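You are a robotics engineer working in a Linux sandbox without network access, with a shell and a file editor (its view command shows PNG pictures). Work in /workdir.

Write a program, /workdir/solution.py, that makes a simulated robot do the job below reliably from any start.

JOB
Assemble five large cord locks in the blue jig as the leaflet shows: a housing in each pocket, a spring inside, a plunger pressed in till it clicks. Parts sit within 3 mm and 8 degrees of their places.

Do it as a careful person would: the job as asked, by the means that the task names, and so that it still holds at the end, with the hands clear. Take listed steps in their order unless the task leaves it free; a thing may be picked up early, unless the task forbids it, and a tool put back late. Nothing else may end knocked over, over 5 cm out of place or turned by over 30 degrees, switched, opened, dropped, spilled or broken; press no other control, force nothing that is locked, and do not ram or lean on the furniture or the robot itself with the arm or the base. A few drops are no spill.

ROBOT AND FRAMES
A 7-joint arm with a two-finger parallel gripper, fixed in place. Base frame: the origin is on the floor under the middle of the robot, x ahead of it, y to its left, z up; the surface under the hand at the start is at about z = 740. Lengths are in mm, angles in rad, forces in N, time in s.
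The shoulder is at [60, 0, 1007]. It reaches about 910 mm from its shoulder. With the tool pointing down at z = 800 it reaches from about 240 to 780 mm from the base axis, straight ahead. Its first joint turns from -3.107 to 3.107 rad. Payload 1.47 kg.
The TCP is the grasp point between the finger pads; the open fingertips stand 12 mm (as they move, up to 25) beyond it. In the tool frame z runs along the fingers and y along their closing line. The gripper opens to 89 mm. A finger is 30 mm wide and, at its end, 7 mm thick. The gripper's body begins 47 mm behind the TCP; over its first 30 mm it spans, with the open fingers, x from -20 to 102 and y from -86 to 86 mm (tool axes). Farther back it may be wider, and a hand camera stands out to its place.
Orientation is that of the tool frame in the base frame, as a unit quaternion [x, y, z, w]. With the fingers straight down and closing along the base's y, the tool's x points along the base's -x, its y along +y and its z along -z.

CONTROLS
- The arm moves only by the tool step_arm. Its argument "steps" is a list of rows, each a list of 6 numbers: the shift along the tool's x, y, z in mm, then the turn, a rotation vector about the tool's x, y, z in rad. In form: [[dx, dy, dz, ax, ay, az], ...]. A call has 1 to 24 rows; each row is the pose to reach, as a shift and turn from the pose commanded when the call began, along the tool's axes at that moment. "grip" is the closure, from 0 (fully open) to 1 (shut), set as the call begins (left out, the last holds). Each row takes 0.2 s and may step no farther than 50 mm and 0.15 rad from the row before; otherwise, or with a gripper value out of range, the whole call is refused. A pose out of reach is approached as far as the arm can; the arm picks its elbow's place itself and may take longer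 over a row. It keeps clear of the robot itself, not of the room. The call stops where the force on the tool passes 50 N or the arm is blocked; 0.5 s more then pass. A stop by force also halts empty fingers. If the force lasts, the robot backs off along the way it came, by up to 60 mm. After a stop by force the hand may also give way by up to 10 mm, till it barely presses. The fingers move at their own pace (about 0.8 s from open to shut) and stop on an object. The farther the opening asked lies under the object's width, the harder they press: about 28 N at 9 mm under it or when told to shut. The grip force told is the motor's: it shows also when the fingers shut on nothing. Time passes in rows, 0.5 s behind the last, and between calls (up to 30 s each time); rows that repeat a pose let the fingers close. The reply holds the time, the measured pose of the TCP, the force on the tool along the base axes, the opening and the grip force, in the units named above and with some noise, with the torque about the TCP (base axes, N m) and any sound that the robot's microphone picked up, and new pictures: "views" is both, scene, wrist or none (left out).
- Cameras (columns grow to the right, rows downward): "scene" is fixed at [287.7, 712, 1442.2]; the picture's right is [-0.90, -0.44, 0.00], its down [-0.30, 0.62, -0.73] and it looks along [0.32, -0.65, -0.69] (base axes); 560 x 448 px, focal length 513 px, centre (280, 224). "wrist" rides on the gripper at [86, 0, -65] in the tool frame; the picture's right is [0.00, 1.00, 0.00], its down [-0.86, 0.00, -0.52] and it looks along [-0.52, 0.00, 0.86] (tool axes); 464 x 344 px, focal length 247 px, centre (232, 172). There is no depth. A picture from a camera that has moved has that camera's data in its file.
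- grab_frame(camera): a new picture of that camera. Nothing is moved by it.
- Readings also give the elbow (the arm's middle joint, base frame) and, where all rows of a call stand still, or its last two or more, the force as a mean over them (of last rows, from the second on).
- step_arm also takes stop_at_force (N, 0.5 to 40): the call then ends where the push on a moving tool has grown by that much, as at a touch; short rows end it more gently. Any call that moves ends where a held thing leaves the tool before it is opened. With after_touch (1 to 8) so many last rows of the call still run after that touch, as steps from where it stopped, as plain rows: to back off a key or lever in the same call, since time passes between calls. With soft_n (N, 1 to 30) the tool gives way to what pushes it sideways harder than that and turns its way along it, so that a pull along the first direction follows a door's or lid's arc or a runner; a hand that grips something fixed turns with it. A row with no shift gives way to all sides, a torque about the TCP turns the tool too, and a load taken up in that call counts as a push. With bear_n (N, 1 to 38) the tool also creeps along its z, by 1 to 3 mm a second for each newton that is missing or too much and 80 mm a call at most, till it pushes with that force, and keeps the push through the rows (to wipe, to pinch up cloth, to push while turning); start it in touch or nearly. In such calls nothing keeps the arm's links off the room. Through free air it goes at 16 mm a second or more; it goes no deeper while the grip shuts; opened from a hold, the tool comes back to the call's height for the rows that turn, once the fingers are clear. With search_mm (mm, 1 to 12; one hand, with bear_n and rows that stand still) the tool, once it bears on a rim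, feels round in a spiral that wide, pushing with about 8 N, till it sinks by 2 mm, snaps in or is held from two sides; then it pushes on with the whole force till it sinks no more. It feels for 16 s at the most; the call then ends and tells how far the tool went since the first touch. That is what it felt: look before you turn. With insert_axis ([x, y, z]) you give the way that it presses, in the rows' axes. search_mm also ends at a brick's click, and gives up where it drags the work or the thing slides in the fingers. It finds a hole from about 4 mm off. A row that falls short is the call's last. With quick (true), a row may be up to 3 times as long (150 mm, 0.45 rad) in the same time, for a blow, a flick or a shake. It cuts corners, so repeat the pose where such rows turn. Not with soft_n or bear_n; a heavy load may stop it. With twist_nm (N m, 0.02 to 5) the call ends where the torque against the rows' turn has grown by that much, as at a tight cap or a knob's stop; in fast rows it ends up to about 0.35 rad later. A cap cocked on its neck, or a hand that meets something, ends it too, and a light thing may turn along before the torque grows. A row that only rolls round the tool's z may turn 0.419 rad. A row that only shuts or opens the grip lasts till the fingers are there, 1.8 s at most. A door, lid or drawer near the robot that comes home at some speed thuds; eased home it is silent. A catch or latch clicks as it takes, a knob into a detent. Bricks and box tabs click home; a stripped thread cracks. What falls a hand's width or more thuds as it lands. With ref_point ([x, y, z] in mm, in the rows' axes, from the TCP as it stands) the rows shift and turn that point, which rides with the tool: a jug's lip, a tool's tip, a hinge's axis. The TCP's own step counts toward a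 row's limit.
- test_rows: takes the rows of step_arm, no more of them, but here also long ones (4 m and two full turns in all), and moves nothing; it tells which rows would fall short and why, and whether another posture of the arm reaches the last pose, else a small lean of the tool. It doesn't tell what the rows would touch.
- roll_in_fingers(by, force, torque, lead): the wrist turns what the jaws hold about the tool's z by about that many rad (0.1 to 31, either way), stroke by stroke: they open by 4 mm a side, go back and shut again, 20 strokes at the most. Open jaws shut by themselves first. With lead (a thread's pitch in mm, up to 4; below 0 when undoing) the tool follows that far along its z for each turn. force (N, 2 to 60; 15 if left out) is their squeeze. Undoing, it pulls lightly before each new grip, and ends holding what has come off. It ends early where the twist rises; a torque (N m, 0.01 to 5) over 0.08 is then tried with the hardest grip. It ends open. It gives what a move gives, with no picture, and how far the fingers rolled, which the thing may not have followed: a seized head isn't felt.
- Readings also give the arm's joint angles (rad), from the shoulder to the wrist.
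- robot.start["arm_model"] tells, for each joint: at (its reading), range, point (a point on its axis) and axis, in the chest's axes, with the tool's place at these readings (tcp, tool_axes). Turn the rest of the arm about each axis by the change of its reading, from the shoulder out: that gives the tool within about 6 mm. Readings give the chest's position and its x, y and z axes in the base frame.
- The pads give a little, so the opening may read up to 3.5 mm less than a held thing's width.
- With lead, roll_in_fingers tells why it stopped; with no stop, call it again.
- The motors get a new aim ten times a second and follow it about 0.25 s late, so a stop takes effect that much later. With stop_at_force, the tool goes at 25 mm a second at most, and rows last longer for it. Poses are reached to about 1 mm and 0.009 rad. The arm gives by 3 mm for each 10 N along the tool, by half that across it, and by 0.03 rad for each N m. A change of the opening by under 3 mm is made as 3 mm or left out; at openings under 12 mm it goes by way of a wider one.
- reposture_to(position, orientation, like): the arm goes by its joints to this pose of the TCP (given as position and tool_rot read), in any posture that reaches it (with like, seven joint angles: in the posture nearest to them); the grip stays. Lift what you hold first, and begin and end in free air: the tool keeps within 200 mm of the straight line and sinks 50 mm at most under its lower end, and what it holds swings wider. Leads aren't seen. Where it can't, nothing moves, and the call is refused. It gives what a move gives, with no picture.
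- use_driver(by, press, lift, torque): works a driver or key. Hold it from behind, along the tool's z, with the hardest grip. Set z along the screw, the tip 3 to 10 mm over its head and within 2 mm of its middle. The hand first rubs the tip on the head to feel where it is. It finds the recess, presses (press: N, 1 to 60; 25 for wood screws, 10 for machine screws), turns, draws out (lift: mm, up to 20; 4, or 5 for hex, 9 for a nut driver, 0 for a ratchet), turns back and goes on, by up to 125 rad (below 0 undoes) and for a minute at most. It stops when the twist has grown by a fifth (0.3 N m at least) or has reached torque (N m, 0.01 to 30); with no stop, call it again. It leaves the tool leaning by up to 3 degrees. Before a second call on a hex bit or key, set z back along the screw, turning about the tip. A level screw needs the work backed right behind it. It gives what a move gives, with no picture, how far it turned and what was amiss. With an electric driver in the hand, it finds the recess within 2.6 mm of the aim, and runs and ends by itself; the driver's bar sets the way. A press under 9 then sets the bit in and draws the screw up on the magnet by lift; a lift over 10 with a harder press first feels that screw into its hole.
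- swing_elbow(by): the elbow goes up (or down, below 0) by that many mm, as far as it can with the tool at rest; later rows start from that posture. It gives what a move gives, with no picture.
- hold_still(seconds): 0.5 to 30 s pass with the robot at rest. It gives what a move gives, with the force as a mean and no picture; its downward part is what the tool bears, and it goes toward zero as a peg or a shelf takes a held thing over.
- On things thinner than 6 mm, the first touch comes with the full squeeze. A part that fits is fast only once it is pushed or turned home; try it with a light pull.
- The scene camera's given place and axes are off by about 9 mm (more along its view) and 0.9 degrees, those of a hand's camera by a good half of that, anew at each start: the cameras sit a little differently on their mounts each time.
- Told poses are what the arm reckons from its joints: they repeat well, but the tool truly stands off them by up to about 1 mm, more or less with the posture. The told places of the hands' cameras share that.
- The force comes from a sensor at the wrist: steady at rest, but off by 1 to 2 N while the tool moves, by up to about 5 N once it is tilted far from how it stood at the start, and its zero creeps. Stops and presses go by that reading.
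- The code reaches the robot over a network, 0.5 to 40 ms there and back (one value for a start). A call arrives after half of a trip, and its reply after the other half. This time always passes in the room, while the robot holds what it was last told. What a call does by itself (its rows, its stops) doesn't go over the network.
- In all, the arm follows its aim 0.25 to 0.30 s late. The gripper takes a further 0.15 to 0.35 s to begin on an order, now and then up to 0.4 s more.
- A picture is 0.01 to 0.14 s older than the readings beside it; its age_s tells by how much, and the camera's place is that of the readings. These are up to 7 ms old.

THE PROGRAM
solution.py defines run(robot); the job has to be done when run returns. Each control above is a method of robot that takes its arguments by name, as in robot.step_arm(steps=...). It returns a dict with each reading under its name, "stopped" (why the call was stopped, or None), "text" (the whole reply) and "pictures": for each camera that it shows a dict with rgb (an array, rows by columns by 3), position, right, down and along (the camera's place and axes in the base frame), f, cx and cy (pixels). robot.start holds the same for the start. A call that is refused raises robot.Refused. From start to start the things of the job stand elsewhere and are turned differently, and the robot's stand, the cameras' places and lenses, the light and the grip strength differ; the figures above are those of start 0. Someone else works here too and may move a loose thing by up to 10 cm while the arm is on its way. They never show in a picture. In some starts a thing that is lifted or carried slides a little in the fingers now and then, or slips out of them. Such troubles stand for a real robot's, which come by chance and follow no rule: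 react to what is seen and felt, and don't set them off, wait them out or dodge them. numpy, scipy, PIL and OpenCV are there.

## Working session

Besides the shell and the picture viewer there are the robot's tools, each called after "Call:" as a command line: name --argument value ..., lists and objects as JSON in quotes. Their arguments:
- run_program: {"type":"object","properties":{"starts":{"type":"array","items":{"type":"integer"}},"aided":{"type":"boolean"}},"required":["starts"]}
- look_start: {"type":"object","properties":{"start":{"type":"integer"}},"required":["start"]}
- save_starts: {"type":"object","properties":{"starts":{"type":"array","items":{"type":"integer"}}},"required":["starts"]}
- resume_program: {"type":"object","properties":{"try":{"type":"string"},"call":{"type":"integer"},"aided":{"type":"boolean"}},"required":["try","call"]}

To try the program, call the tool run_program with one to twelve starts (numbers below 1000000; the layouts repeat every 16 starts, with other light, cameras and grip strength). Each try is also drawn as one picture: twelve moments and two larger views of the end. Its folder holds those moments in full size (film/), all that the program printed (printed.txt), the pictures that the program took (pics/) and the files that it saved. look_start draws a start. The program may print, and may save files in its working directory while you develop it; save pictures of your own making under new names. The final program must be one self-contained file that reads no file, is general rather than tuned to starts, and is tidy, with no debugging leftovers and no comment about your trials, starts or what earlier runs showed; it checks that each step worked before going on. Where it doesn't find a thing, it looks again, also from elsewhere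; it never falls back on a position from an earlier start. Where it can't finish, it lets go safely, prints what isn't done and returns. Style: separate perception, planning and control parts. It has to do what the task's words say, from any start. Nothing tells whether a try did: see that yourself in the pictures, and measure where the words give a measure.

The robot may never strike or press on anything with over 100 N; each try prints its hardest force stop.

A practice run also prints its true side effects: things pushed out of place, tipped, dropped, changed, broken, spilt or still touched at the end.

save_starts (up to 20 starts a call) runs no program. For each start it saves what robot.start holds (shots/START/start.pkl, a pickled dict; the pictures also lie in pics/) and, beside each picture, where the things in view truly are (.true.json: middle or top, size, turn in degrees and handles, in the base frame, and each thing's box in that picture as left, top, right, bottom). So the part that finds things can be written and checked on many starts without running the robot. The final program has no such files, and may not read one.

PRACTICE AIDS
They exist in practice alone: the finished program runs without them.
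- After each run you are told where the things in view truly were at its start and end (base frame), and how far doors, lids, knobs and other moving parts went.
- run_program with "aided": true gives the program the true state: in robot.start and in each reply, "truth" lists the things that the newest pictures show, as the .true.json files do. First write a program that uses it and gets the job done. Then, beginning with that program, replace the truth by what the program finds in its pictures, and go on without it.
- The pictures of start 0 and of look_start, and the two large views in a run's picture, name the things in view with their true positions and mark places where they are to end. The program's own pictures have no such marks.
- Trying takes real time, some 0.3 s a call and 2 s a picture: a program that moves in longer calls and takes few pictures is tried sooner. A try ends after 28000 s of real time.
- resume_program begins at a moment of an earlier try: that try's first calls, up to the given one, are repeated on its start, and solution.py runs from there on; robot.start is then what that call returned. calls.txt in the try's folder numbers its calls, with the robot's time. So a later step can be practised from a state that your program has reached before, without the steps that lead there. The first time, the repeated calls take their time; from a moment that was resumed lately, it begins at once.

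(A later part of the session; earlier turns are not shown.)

```bash
cd /workdir && wc -l src/*.py && ls runs | tail -30
```

```text
    16 src/00_head.py
    75 src/10_geometry.py
   178 src/15_shapes.py
   223 src/20_views.py
   122 src/22_jig.py
   191 src/24_bench.py
   195 src/26_parts.py
   111 src/28_world.py
   179 src/30_kinematics.py
   259 src/32_grasps.py
   140 src/40_arm.py
    43 src/45_pilot.py
   134 src/50_handling.py
   244 src/60_job.py
  2110 total
014_start1
014_start2
014_start3
014_start4
015_start0
016_start10
016_start11
016_start12
016_start13
016_start14
016_start15
016_start3
016_start5
016_start6
016_start7
016_start8
016_start9
017_start7
018_start0
018_start1
018_start10
018_start11
018_start13
018_start14
018_start15
018_start2
018_start4
018_start6
018_start7
018_start9
```

```bash
cd /workdir && cat src/00_head.py src/10_geometry.py src/15_shapes.py src/32_grasps.py
```

```text
"""Assemble five large cord locks in the blue jig (lengths in mm, angles in rad, forces in N).

Perception  finds the jig, calibrates the hand camera on it and on the fingers,
            and fits models of the parts to the pictures.
Planning    picks grasps, places to regrasp and routes, over a height map of the bench.
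Control     moves, grips, inserts and presses, and checks each step before the next.
"""

import collections
import itertools
import math
from functools import cached_property, lru_cache

import cv2
import numpy as np
from scipy.spatial.transform import Rotation
# ======================================================================
# Geometry
# ======================================================================

UP = np.array([0.0, 0.0, 1.0])


def rot(vector):
    """Rotation matrix of a rotation vector."""
    return cv2.Rodrigues(np.asarray(vector, float))[0]


def rotvec(matrix):
    return Rotation.from_matrix(matrix).as_rotvec()


def rot_x(angle):
    return rot([angle, 0, 0])


def rot_y(angle):
    return rot([0, angle, 0])


def rot_z(angle):
    return rot([0, 0, angle])


def unit(vector):
    return vector / np.linalg.norm(vector, axis=-1, keepdims=True)


def heading(vector):
    return math.atan2(vector[1], vector[0])


def wrap(angle, period=2 * math.pi):
    return (angle + period / 2) % period - period / 2


def hand_axes(yaw, tilt=0.0):
    """Tool orientation with the camera's side toward `yaw`; with a positive
    tilt the fingers point that way too and the camera rides on top."""
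    return rot_z(yaw) @ rot_y(-tilt) @ np.diag([1.0, -1.0, -1.0])


def box(xs, ys, zs):
    return np.array([[x, y, z] for x in xs for y in ys for z in zs], float)


class Pose:
    """A rigid placement; `a * b` chains two, `a(points)` moves points."""

    def __init__(self, p=(0, 0, 0), R=np.eye(3)):
        self.p, self.R = np.array(p, float), np.array(R, float)

    def __call__(self, points):
        return np.asarray(points) @ self.R.T + self.p

    def __mul__(self, other):
        return Pose(self(other.p), self.R @ other.R)

    def inverse(self):
        return Pose(-self.p @ self.R, self.R.T)

    def shifted(self, shift):
        return Pose(self.p + shift, self.R)

    def nudged(self, step):
        """Shifted by step[:3] and turned about its own origin by step[3:]."""
        return Pose(self.p + step[:3], rot(step[3:6]) @ self.R)

    def gap(self, other):
        """The step that `nudged` needs to get to the other pose."""
        return np.r_[other.p - self.p, rotvec(other.R @ self.R.T)]
# ======================================================================
# Shapes of the things and of the hand
# ======================================================================

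TABLE_Z = 740.0                      # about; the jig's fit gives the true height
JIG_SIZE = (235.6, 39.7, 22.0)
POCKET_XS = (-92.0, -46.0, 0.0, 46.0, 92.0)
POCKETS = range(len(POCKET_XS))
POCKET_SIZE = (29.8, 18.8)
POCKET_FLOOR = 6.0                   # heights are above the table
POCKET_CHAMFER = 1.5
BAR_SIZE = (230.0, 29.5, 12.0)
PEG_HEIGHT = 18.0
LOW_THINGS, TALL_THINGS = 48, 125    # heights allowed for the things beside the work
MOUTH_HEIGHT = 42.0                  # of a seated housing
PLUNGER_TOP = 54.0                   # of a plunger that rests on its spring
FULL_OPENING = 89.0
FINGER_HALF_WIDTH = 15.7


def loft(rings, power=2.0, count=16):
    """Vertices of stacked superellipses, each (z, half width, half thickness)."""
    t = np.arange(count) * 2 * math.pi / count
    c, s = (np.sign(v) * np.abs(v) ** (2 / power) for v in (np.cos(t), np.sin(t)))
    return np.vstack([np.c_[a * c, b * s, np.full(count, z)] for z, a, b in rings])


def slab(levels, half_thickness):
    """Vertices of a flat piece whose outline is given as (z, half width)."""
    return np.vstack([box((-w, w), (-half_thickness, half_thickness), (z,)) for z, w in levels])


def face_openings(half_thickness, *outlines):
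    """The same openings, each a list of (x, z), on both faces of a part."""
    return [(np.insert(np.array(points, float), 1, side * half_thickness, axis=1), np.array([0, side, 0]))
            for points in outlines for side in (-1, 1)]


def circle(z, radius):
    return [(radius * math.cos(a), z + radius * math.sin(a)) for a in np.arange(12) * math.pi / 6]


class Grip:
    """A way to pinch a part, in the part's frame: the closing line, the width
    along it and the patches of points on which the pads must bear. Only a
    `square` grip, on two opposite faces, fixes how the part sits in the hand."""

    def __init__(self, axis, width, patches, cost=0.0, square=True):
        self.axis, self.width, self.patches, self.cost, self.square = axis, width, patches, cost, square
        self.middle = np.mean([patch.mean(axis=0) for patch in patches], axis=0)


def face_grip(axis, width, first, second, cost=0.0):
    """The grip along axis 0 or 1, on faces of these extents along the two other axes."""
    spans = [np.linspace(low, high, 1 + high - low) for low, high in (first, second)]
    return Grip(np.eye(3)[axis], width, [box(*spans[:axis], (0,), *spans[axis:])], cost)


class Kind:
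    """A kind of part, as convex pieces about its middle: x is its width, y its
    thickness and z points up in the finished lock."""

    def __init__(self, name, pieces, openings, rests, grips, seat, drop):
        self.name, self.pieces, self.grips = name, pieces, grips
        self.vertices, self.bulk = np.vstack(pieces), pieces[:2]
        self.size = np.ptp(self.vertices, axis=0)
        self.openings = openings     # the rim and the outward normal of each
        self.rests = rests           # the orientations in which it can rest, the likeliest first
        self.seat = seat             # the height of its middle in the jig
        self.drop = drop             # from how far above that it slides home by itself

    def lift(self, R):
        """How high its middle is when it rests in this orientation."""
        return -(self.vertices @ R[2]).min()

    def yaws(self, rest):
        """Turns about the vertical that make it look different in this orientation."""
        standing = abs(rest[2, 2]) > 0.5
        if self is SPRING:
            return [0.0] if standing else np.arange(12) * math.pi / 12
        return np.arange(10 if standing else 20) * math.pi / 10


UPRIGHT, ON_FACE, ON_EDGE, UPSIDE_DOWN = np.eye(3), rot_x(math.pi / 2), rot_y(math.pi / 2), rot_x(math.pi)

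HOUSING = Kind(
    "housing",
    [loft([(-18, 8.6, 6.1), (-15, 10.8, 7.9), (-10, 12.95, 8.45), (-4, 13.9, 8.85), (2, 14.1, 8.95),
           (8, 13.65, 8.95), (14, 12.0, 8.55), (18, 10.5, 7.5)], power=4.4, count=24)],
    openings=[(box((-8.3, 8.3), (-6.2, 6.2), (18,)), UP)] + face_openings(8.9, circle(7.5, 4.45)),
    rests=[UPRIGHT, ON_FACE, ON_EDGE, UPSIDE_DOWN],
    grips=[face_grip(1, 17.9, (-7, 7), (-5, 10)), face_grip(0, 28.2, (-4, 4), (-5, 6), 0.3)],
    seat=24.0, drop=5.0)
SPRING = Kind(
    "spring",
    [loft([(-9, 4.4, 4.4), (9, 4.4, 4.4)])],
    openings=[],
    rests=[UPRIGHT, ON_FACE],
    grips=[Grip(np.eye(3)[0], 8.8, [box((0,), (y,), range(-9, 10)) for y in (-1.6, 1.6)])],
    seat=18.0, drop=26.0)
PLUNGER = Kind(
    "plunger",
    [slab([(15.4, 2.6), (14.5, 5.7), (13.3, 6.55), (-10.4, 6.55)], 4.35),
     loft([(-10.4, 2.35, 2.35), (-13.5, 2.35, 2.35), (-15.4, 1.25, 1.25)], count=8),
     slab([(-8, 6.55), (-10.4, 6.9)], 4.35)],
    openings=face_openings(4.35, circle(-0.55, 4.35), [(x, z) for x in (-4.35, 4.35) for z in (6.5, 11.4)]),
    rests=[ON_FACE, ON_EDGE, UPRIGHT, UPSIDE_DOWN],
    grips=[face_grip(0, 13.7, (-4, 4), (-10, 13)), face_grip(1, 8.7, (-6, 6), (-10, 14))],
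    seat=38.6, drop=7.0)
KINDS = (HOUSING, SPRING, PLUNGER)   # in the leaflet's order


class Part:
    def __init__(self, kind, pose, score=0.0):
        self.kind, self.pose, self.score = kind, pose, score

    @property
    def vertices(self):
        return self.pose(self.kind.vertices)

    @property
    def lying(self):
        return abs(self.pose.R[2, 2]) < 0.7

    def end_for_end(self):
        """The part the other way round, with its body in the same place."""
        return Part(self.kind, self.pose * Pose([0, 0, 5 if self.kind is PLUNGER else 0], UPSIDE_DOWN))

    def distance(self, point):
        return float(np.linalg.norm((self.pose.p - point)[:2]))


def finger_reach(opening):
    """How far the fingertips stand beyond the TCP: they move on an arc."""
    return float(np.interp(opening, (0, 8, 18, 27, 36, 50, 60, 70, 80, 88.8),
                           (23.3, 23.85, 24.06, 23.87, 23.3, 21.7, 19.9, 17.53, 14.5, 11.16)))


def finger_pieces(opening):
    """Convex pieces of both fingers in the tool frame: plate, pad, rib and link."""
    w = FINGER_HALF_WIDTH
    pieces = [box((-w, w), (1.5, 6.8), (-1.2, -42)),
              np.vstack([box((0.8 - w, w - 0.8), (0, 1.5), (-2.5, -39)), box((2.8 - w, w - 2.8), (0, 1.5), (0,))]),
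              box((-7.7, 7.7), (6.8, 13.8), (-10.3, -42)),
              np.vstack([box((-19, 19), (4, 18), (-41,)), box((-19, 19), (-6, 26), (-80,))])]
    root = np.array([0, 0.1 + 0.502 * opening, finger_reach(opening)])
    return [(piece + root) * (1, side, 1) for side in (-1, 1) for piece in pieces]


def box_skin(xs, ys, zs, step):
    """Points that cover the faces of a box."""
    axes = [np.linspace(a, b, max(2, math.ceil(abs(b - a) / step) + 1)) for a, b in (xs, ys, zs)]
    points = box(*axes)
    return points[np.any([(points[:, i] == a[0]) | (points[:, i] == a[-1]) for i, a in enumerate(axes)], axis=0)]


@lru_cache(maxsize=64)
def finger_points(opening, step=2.5):
    """Points on the ends of the fingers, in the tool frame."""
    w = FINGER_HALF_WIDTH
    one = np.vstack([box_skin((-w, w), (0, 7), (0, -30), step), box_skin((-8, 8), (7, 14), (-10, -30), step)])
    one += (0, 0.502 * opening, finger_reach(opening))
    return np.vstack([one, one * (1, -1, 1)])


@lru_cache(maxsize=64)
def body_points(opening):
    """Points on the rest of the hand and on its camera, in the tool frame."""
    root, wide, tip = opening / 2 + 20, max(opening / 2 + 42, 56), finger_reach(opening)
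    return np.vstack([box_skin((-19, 19), (-root, root), (tip - 30, -47), 12),
                      box_skin((-22, 22), (-wide, wide), (-47, -77), 15),
                      box_skin((-40, 40), (-58, 58), (-77, -160), 20),
                      box_skin((-15, 15), (-17, 17), (-30, 0), 10) @ rot_y(-0.54).T + (86, 0, -65),
                      box_skin((40, 95), (-8, 8), (-90, -135), 15)])


def hand_points(opening, step=2.5):
    return np.vstack([finger_points(opening, step), body_points(opening)])
# ======================================================================
# Planning: grasps and places
# ======================================================================

TILTS = np.radians([0, 10, -10, 20, -20, 30, -30, 35, -35, 40, -40, 45, -45, 50, 55, 60])
FINGER_GAPS = ((5.0, 2, 0.0), (2.5, 1, 0.4), (2.0, 0, 0.9), (1.3, 0, 1.3))    # gap to the part, margin, cost
RELEASE_GAP = 3.5


class Target:
    """Where a part is to come to rest and how far above that it may be let go.
    An `exact` target, a seat in the jig, needs a firm and square grip."""

    def __init__(self, pose, drop, exact, cost=0.0):
        self.pose, self.drop, self.exact, self.cost = pose, drop, exact, cost


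class Move:
    """One pick and place: `hold` is the tool's pose in the part's frame."""

    def __init__(self, part, grip, opening, hold, target, drop, cost):
        self.part, self.grip, self.opening, self.hold = part, grip, opening, hold
        self.target, self.drop, self.cost = target, drop, cost

    @property
    def pick(self):
        return self.part.pose * self.hold

    @property
    def place(self):
        return self.target.pose.shifted(UP * self.drop) * self.hold


def spins(pose, count):
    return [pose * Pose(R=rot_z(2 * math.pi * k / count)) for k in range(count)]


def stances(part):
    """The frames that fit the part equally well and put different axes between the fingers."""
    if part.kind is not SPRING:
        return [part]
    axis = part.pose.R[:, 2] * (1 if part.pose.R[2, 2] >= 0 else -1)
    across = unit(np.cross(UP if axis[2] < 0.99 else [0, 1, 0], axis))
    level = Pose(part.pose.p, np.c_[across, np.cross(axis, across), axis])
    if axis[2] > 0.9:
        return [Part(SPRING, pose) for pose in spins(level, 24)[:12]]
    rolled = [Part(SPRING, level * Pose(R=rot_z(angle))) for angle in (0, 0.25, -0.25)]
    return rolled + [stance.end_for_end() for stance in rolled]


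def skew_grips(part):
    """Grips on the ends or on opposite corners of a lying part: good enough to move it."""
    vertices, up, grips = part.kind.vertices, UP @ part.pose.R, []
    for angle in np.radians([0, 22, -22, 45, -45, 68, -68]) if part.lying else ():
        axis = unit(rot_z(angle) @ (part.pose.R[:, 2] * (1, 1, 0))) @ part.pose.R
        along = vertices @ axis
        ends = [vertices[side * along > (side * along).max() - 0.5] for side in (-1, 1)]
        patches = [end.mean(axis=0) + np.linspace(-0.5, 0.5, 8)[:, None] * np.ptp(end @ up) * up for end in ends]
        grips.append(Grip(axis, round(float(np.ptp(along)), 1), patches, 0.4 * bool(angle), square=False))
    return grips


def lean_cost(R, outward):
    """What an orientation of the tool costs; infinite where the camera or one finger would hang low."""
    if abs(R[2, 1]) > 0.4 or R[2, 0] < -0.72 or R[2, 2] > -0.48:
        return math.inf
    return 0.5 * math.acos(min(1.0, -R[2, 2])) ** 2 + abs(R[2, 1]) + 0.01 * wrap(heading(R[:, 1]) + math.pi / 2 - outward) ** 4


def contact_quality(patch, places, R, reach):
    """For each place of the tool: how long the contact with the pads is, and what it costs."""
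    local = (patch - places[:, None]) @ R
    touching = (np.abs(local[..., 0]) < FINGER_HALF_WIDTH - 2) & (local[..., 2] < reach - 0.7) & (local[..., 2] > -10)
    weights = touching / np.maximum(touching.sum(axis=1, keepdims=True), 1)
    middles = np.einsum("np,npk->nk", weights, local)
    spans = np.sqrt(12 * np.einsum("np,npk->n", weights, (local - middles[:, None]) ** 2))
    return spans, 2 * ramp(spans, 8, 0) ** 2 + 0.15 * ramp(touching.mean(axis=1), 0.7, 0) + 0.01 * np.abs(middles[:, 0])


class Approach:
    """A part, a grip and an orientation of the tool, with the places at which that clears the ground."""

    ALONG = np.arange(-24, 24.1, 2)

    def __init__(self, planner, part, grip, R):
        self.planner, self.part, self.grip, self.R = planner, part, grip, R
        self.near = Pose(part.pose.p - 22 * R[:, 2] + 8 * UP, R)
        self.cost = grip.cost + lean_cost(R, planner.kinematics.outward(part.pose.p))

    @cached_property
    def placings(self):
        """Rows of x, y, z, opening, length of contact and cost."""
        R, grip, reach = self.R, self.grip, finger_reach(self.grip.width)
        if not self.planner.kinematics.may_reach(self.near) or self.planner.is_barred(self.near):
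            return np.zeros((0, 6))
        level = unit(np.cross(R[:, 1], UP))
        upward, rows = np.cross(level, R[:, 1]), []
        for gap, margin, gap_cost in FINGER_GAPS:
            openings = grip.width, grip.width + 2 * gap
            lowest = self.part.pose(grip.middle) - reach * R[:, 2] + self.ALONG[:, None] * level
            for _ in range(1 if upward[2] > 0.999 else 3):
                lowest -= self.planner.room(lowest, R, openings, margin)[:, None] * upward
            rises = np.tile(np.arange(0.0, 26), len(lowest))
            places = np.repeat(lowest, 26, axis=0) + rises[:, None] * upward
            within = (places + reach * R[:, 2] - self.part.pose.p) @ upward < 28
            contacts = np.array([contact_quality(self.part.pose(patch), places[within], R, reach) for patch in grip.patches])
            spans, costs = contacts[:, 0].min(axis=0), contacts[:, 1].max(axis=0)
            costs += gap_cost + 0.03 * ramp(rises[within], 3, 0)
            rows.append(np.c_[places[within], np.full(len(spans), openings[1]), spans, costs][spans > 2.5])
        return np.vstack(rows)

    def move_to(self, target):
        """The best move to that target, or None."""
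        carry = target.pose * self.part.pose.inverse()
        rows = self.placings[self.placings[:, 4] > (5 if target.exact else 0)]
        if not len(rows) or not self.planner.kinematics.may_reach((carry * self.near).shifted(UP * target.drop)):
            return None
        for cheapest in np.array_split(rows[rows[:, 5].argsort()], 1 + len(rows) // 300):
            room = self.planner.room(carry(cheapest[:, :3]), carry.R @ self.R, (self.grip.width + 2 * RELEASE_GAP,), 1)
            drops = np.maximum(0, -room)
            costs = cheapest[:, 5] + 0.015 * (drops - drops.min()) \
                + np.where(drops > target.drop, math.inf, 0.4 * ramp(target.drop - drops, 1.5, 0))
            k = costs.argmin()
            if costs[k] < math.inf:
                hold = self.part.pose.inverse() * Pose(cheapest[k, :3], self.R)
                return Move(self.part, self.grip, cheapest[k, 3], hold, target, drops[k], costs[k])
        return None


class GraspPlanner:
    """Finds the cheapest way to take a part to one of some targets in one grasp."""

    def __init__(self, kinematics, relief, barred=()):
        self.kinematics, self.relief = kinematics, relief
        self.barred = barred         # poses of the tool at which a grasp has failed
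        self.postures = {}

    def is_barred(self, pose):
        return any(np.abs(pose.gap(other) / (30, 30, 30, 0.3, 0.3, 0.3)).max() < 1 for other in self.barred)

    def posture_cost(self, pose):
        key = tuple(np.round(np.r_[pose.p / 8, pose.R.ravel() * 100]))
        if key not in self.postures:
            arm, cost = self.kinematics, math.inf
            joints = arm.posture(pose)
            if joints is not None and self.relief.headroom(arm.link_points(joints), 8) > 10 \
                    and arm.follow(joints, pose, pose.shifted(50 * UP)):
                cost = 0.3 * arm.awkwardness(joints) + (0 if arm.nimble(joints) else 1.5)
            self.postures[key] = cost
        return self.postures[key]

    def room(self, places, R, openings, margin):
        """How far the hand could sink from each place, with the fingers at any of these openings."""
        fingers = np.vstack([finger_points(opening, 3.0) for opening in openings]) @ R.T
        body = body_points(max(openings)) @ R.T
        fingers, body = (points[points[:, 2] < fingers[:, 2].min() + top] for points, top in ((fingers, 45), (body, 130)))
        return np.minimum(self.relief.headrooms(places, fingers, margin) - 1, self.relief.headrooms(places, body, 6) - 5)

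    def approaches(self, part):
        found = []
        pairs = list(itertools.product(stances(part), part.kind.grips)) + [(part, grip) for grip in skew_grips(part)]
        for (stance, grip), side in itertools.product(pairs, (1, -1)):
            closing = side * stance.pose.R @ grip.axis
            if abs(closing[2]) < 0.4:
                down = unit(closing * closing[2] - UP)
                upright = np.c_[np.cross(closing, down), closing, down]
                found += [Approach(self, stance, grip, upright @ rot_y(tilt)) for tilt in TILTS]
        return found

    def best_move(self, approaches, targets):
        options = [(approach.cost + target.cost + lean_cost(target.pose.R @ approach.part.pose.R.T @ approach.R,
                                                            self.kinematics.outward(target.pose.p)), approach, target)
                   for approach in approaches for target in targets if approach.grip.square or not target.exact]
        best, least, patience = None, math.inf, 60
        for cost, approach, target in sorted(options, key=lambda option: option[0]):
            if cost >= least - 0.2 or patience == 0:
                break
            move = approach.move_to(target)
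            if move is not None and cost + move.cost < least:
                move.cost += cost + self.posture_cost(move.pick)
                if move.cost < least and move.cost + self.posture_cost(move.place) < least:
                    move.cost += self.posture_cost(move.place)
                    best, least = move, move.cost
            patience -= move is not None and best is not None
        return best


def seat_targets(kind, seat):
    """A spring is best centred by the fingers along the housing's width, where the mouth doesn't guide it."""
    if kind is SPRING:
        return [Target(pose, kind.drop, True, cost) for pose, cost in zip(spins(seat, 4), (0, 0.2, 0, 0.2))]
    return [Target(pose, kind.drop, True) for pose in spins(seat, 2)]


def free_spots(relief, shoulder, count=2):
    """Places on the bare table in front of the jig, in easy reach and with room all round."""
    room = cv2.distanceTransform((relief.heights < 0.5).astype(np.uint8), cv2.DIST_L2, 5)
    local = box(np.arange(-200, 201, 10), np.arange(-220, -59, 10), (0,))
    cells, places = (local[:, :2] - Relief.CORNER).astype(int), relief.frame(local)
    merit = np.minimum(room[cells[:, 1], cells[:, 0]], 70) - 0.03 * np.abs(local[:, 0]) \
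        - 0.2 * np.abs(np.linalg.norm((places - shoulder)[:, :2], axis=1) - 450)
    spots = []
    for _ in range(count):
        spots.append(places[merit.argmax()])
        merit[np.linalg.norm(places - spots[-1], axis=1) < 70] = -math.inf
    return spots


def table_rests(kind):
    """The orientations in which a part may be set down, with their costs. From the
    last one a plunger, which can't stand, tips over on its face."""
    if kind is PLUNGER:
        return [(ON_FACE, 0.0), (ON_EDGE, 0.6), (rot_x(0.8), 0.6)]
    return [(UPRIGHT, 0.0), (ON_FACE, 0.3)] + [(ON_EDGE, 0.6)] * (kind is HOUSING)


def plan_move(planner, part, seat=None):
    """A move that takes the part to its seat, or else to a place on the table
    from which it can be taken there; without a seat, to any free place."""
    kind, approaches = part.kind, planner.approaches(part)
    if not any(len(approach.placings) for approach in approaches):
        return None
    targets = [] if seat is None else seat_targets(kind, seat)
    best = planner.best_move(approaches, targets)
    if best is not None and best.cost < (1.25 if part.lying else 0.7):
        return best
    for spot, (rest, cost) in itertools.product(free_spots(planner.relief, planner.kinematics.shoulder), table_rests(kind)):
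        stops = []
        for turn in np.arange(8 if abs(rest[2, 2]) < 0.9 else 2) * math.pi / 4:
            pose = Pose(spot + UP * kind.lift(rest), rot_z(planner.kinematics.outward(spot) + turn) @ rest)
            onward = planner.best_move(planner.approaches(Part(kind, pose)), targets) if targets else None
            total = cost + 0.4 + (0 if seat is None else 2.5 if onward is None else onward.cost)
            stops += [Target(same, 1.5, False, total) for same in spins(pose, 4 if kind is SPRING else 2)]
        move = planner.best_move(approaches, stops)
        if move is not None:
            return move if best is None or move.cost < best.cost else best
    return best


def plan_drag(planner, part):
    """For a part that the fingers can't get around: the poses between which the
    shut fingertips, bearing on its top, draw it into the open. None if there are none."""
    relief, fingers = planner.relief, finger_points(0)
    bottom, top = part.vertices[:, 2].min(), np.r_[part.pose.p[:2], part.vertices[:, 2].max()]
    space = cv2.distanceTransform((relief.heights < 4.5).astype(np.uint8), cv2.DIST_L2, 5)
    ways = [np.arange(0, 31, 2)[:, None] * rot_z(angle)[:, 0] for angle in np.arange(24) * math.pi / 12]
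    ways = [way for way in ways if relief.under(top + way[2:], 2).max() < bottom + 3]
    merits = [min(sample(space, relief.into(top + way[-1:])[:, :2] - Relief.CORNER)[0], 30) for way in ways]
    options = []
    for yaw, tilt in itertools.product(np.arange(24) * math.pi / 12, np.radians([0, 20, -20, 40, -40])):
        R = hand_axes(yaw, tilt)
        heights = fingers @ R[2]
        start = Pose(top - R @ fingers[heights < heights.min() + 0.3].mean(axis=0), R)
        options += [(lean_cost(R, planner.kinematics.outward(top)) - 0.1 * merit, start, way)
                    for way, merit in zip(ways, merits) if merit > 6 and not planner.is_barred(start)]
    for _, start, way in sorted(options, key=lambda option: option[0]):
        if planner.room(start.p + way, start.R, (0,), 1).min() > 0.5 and planner.posture_cost(start) < 1:
            return start, start.shifted(way[-1])
    return None
```

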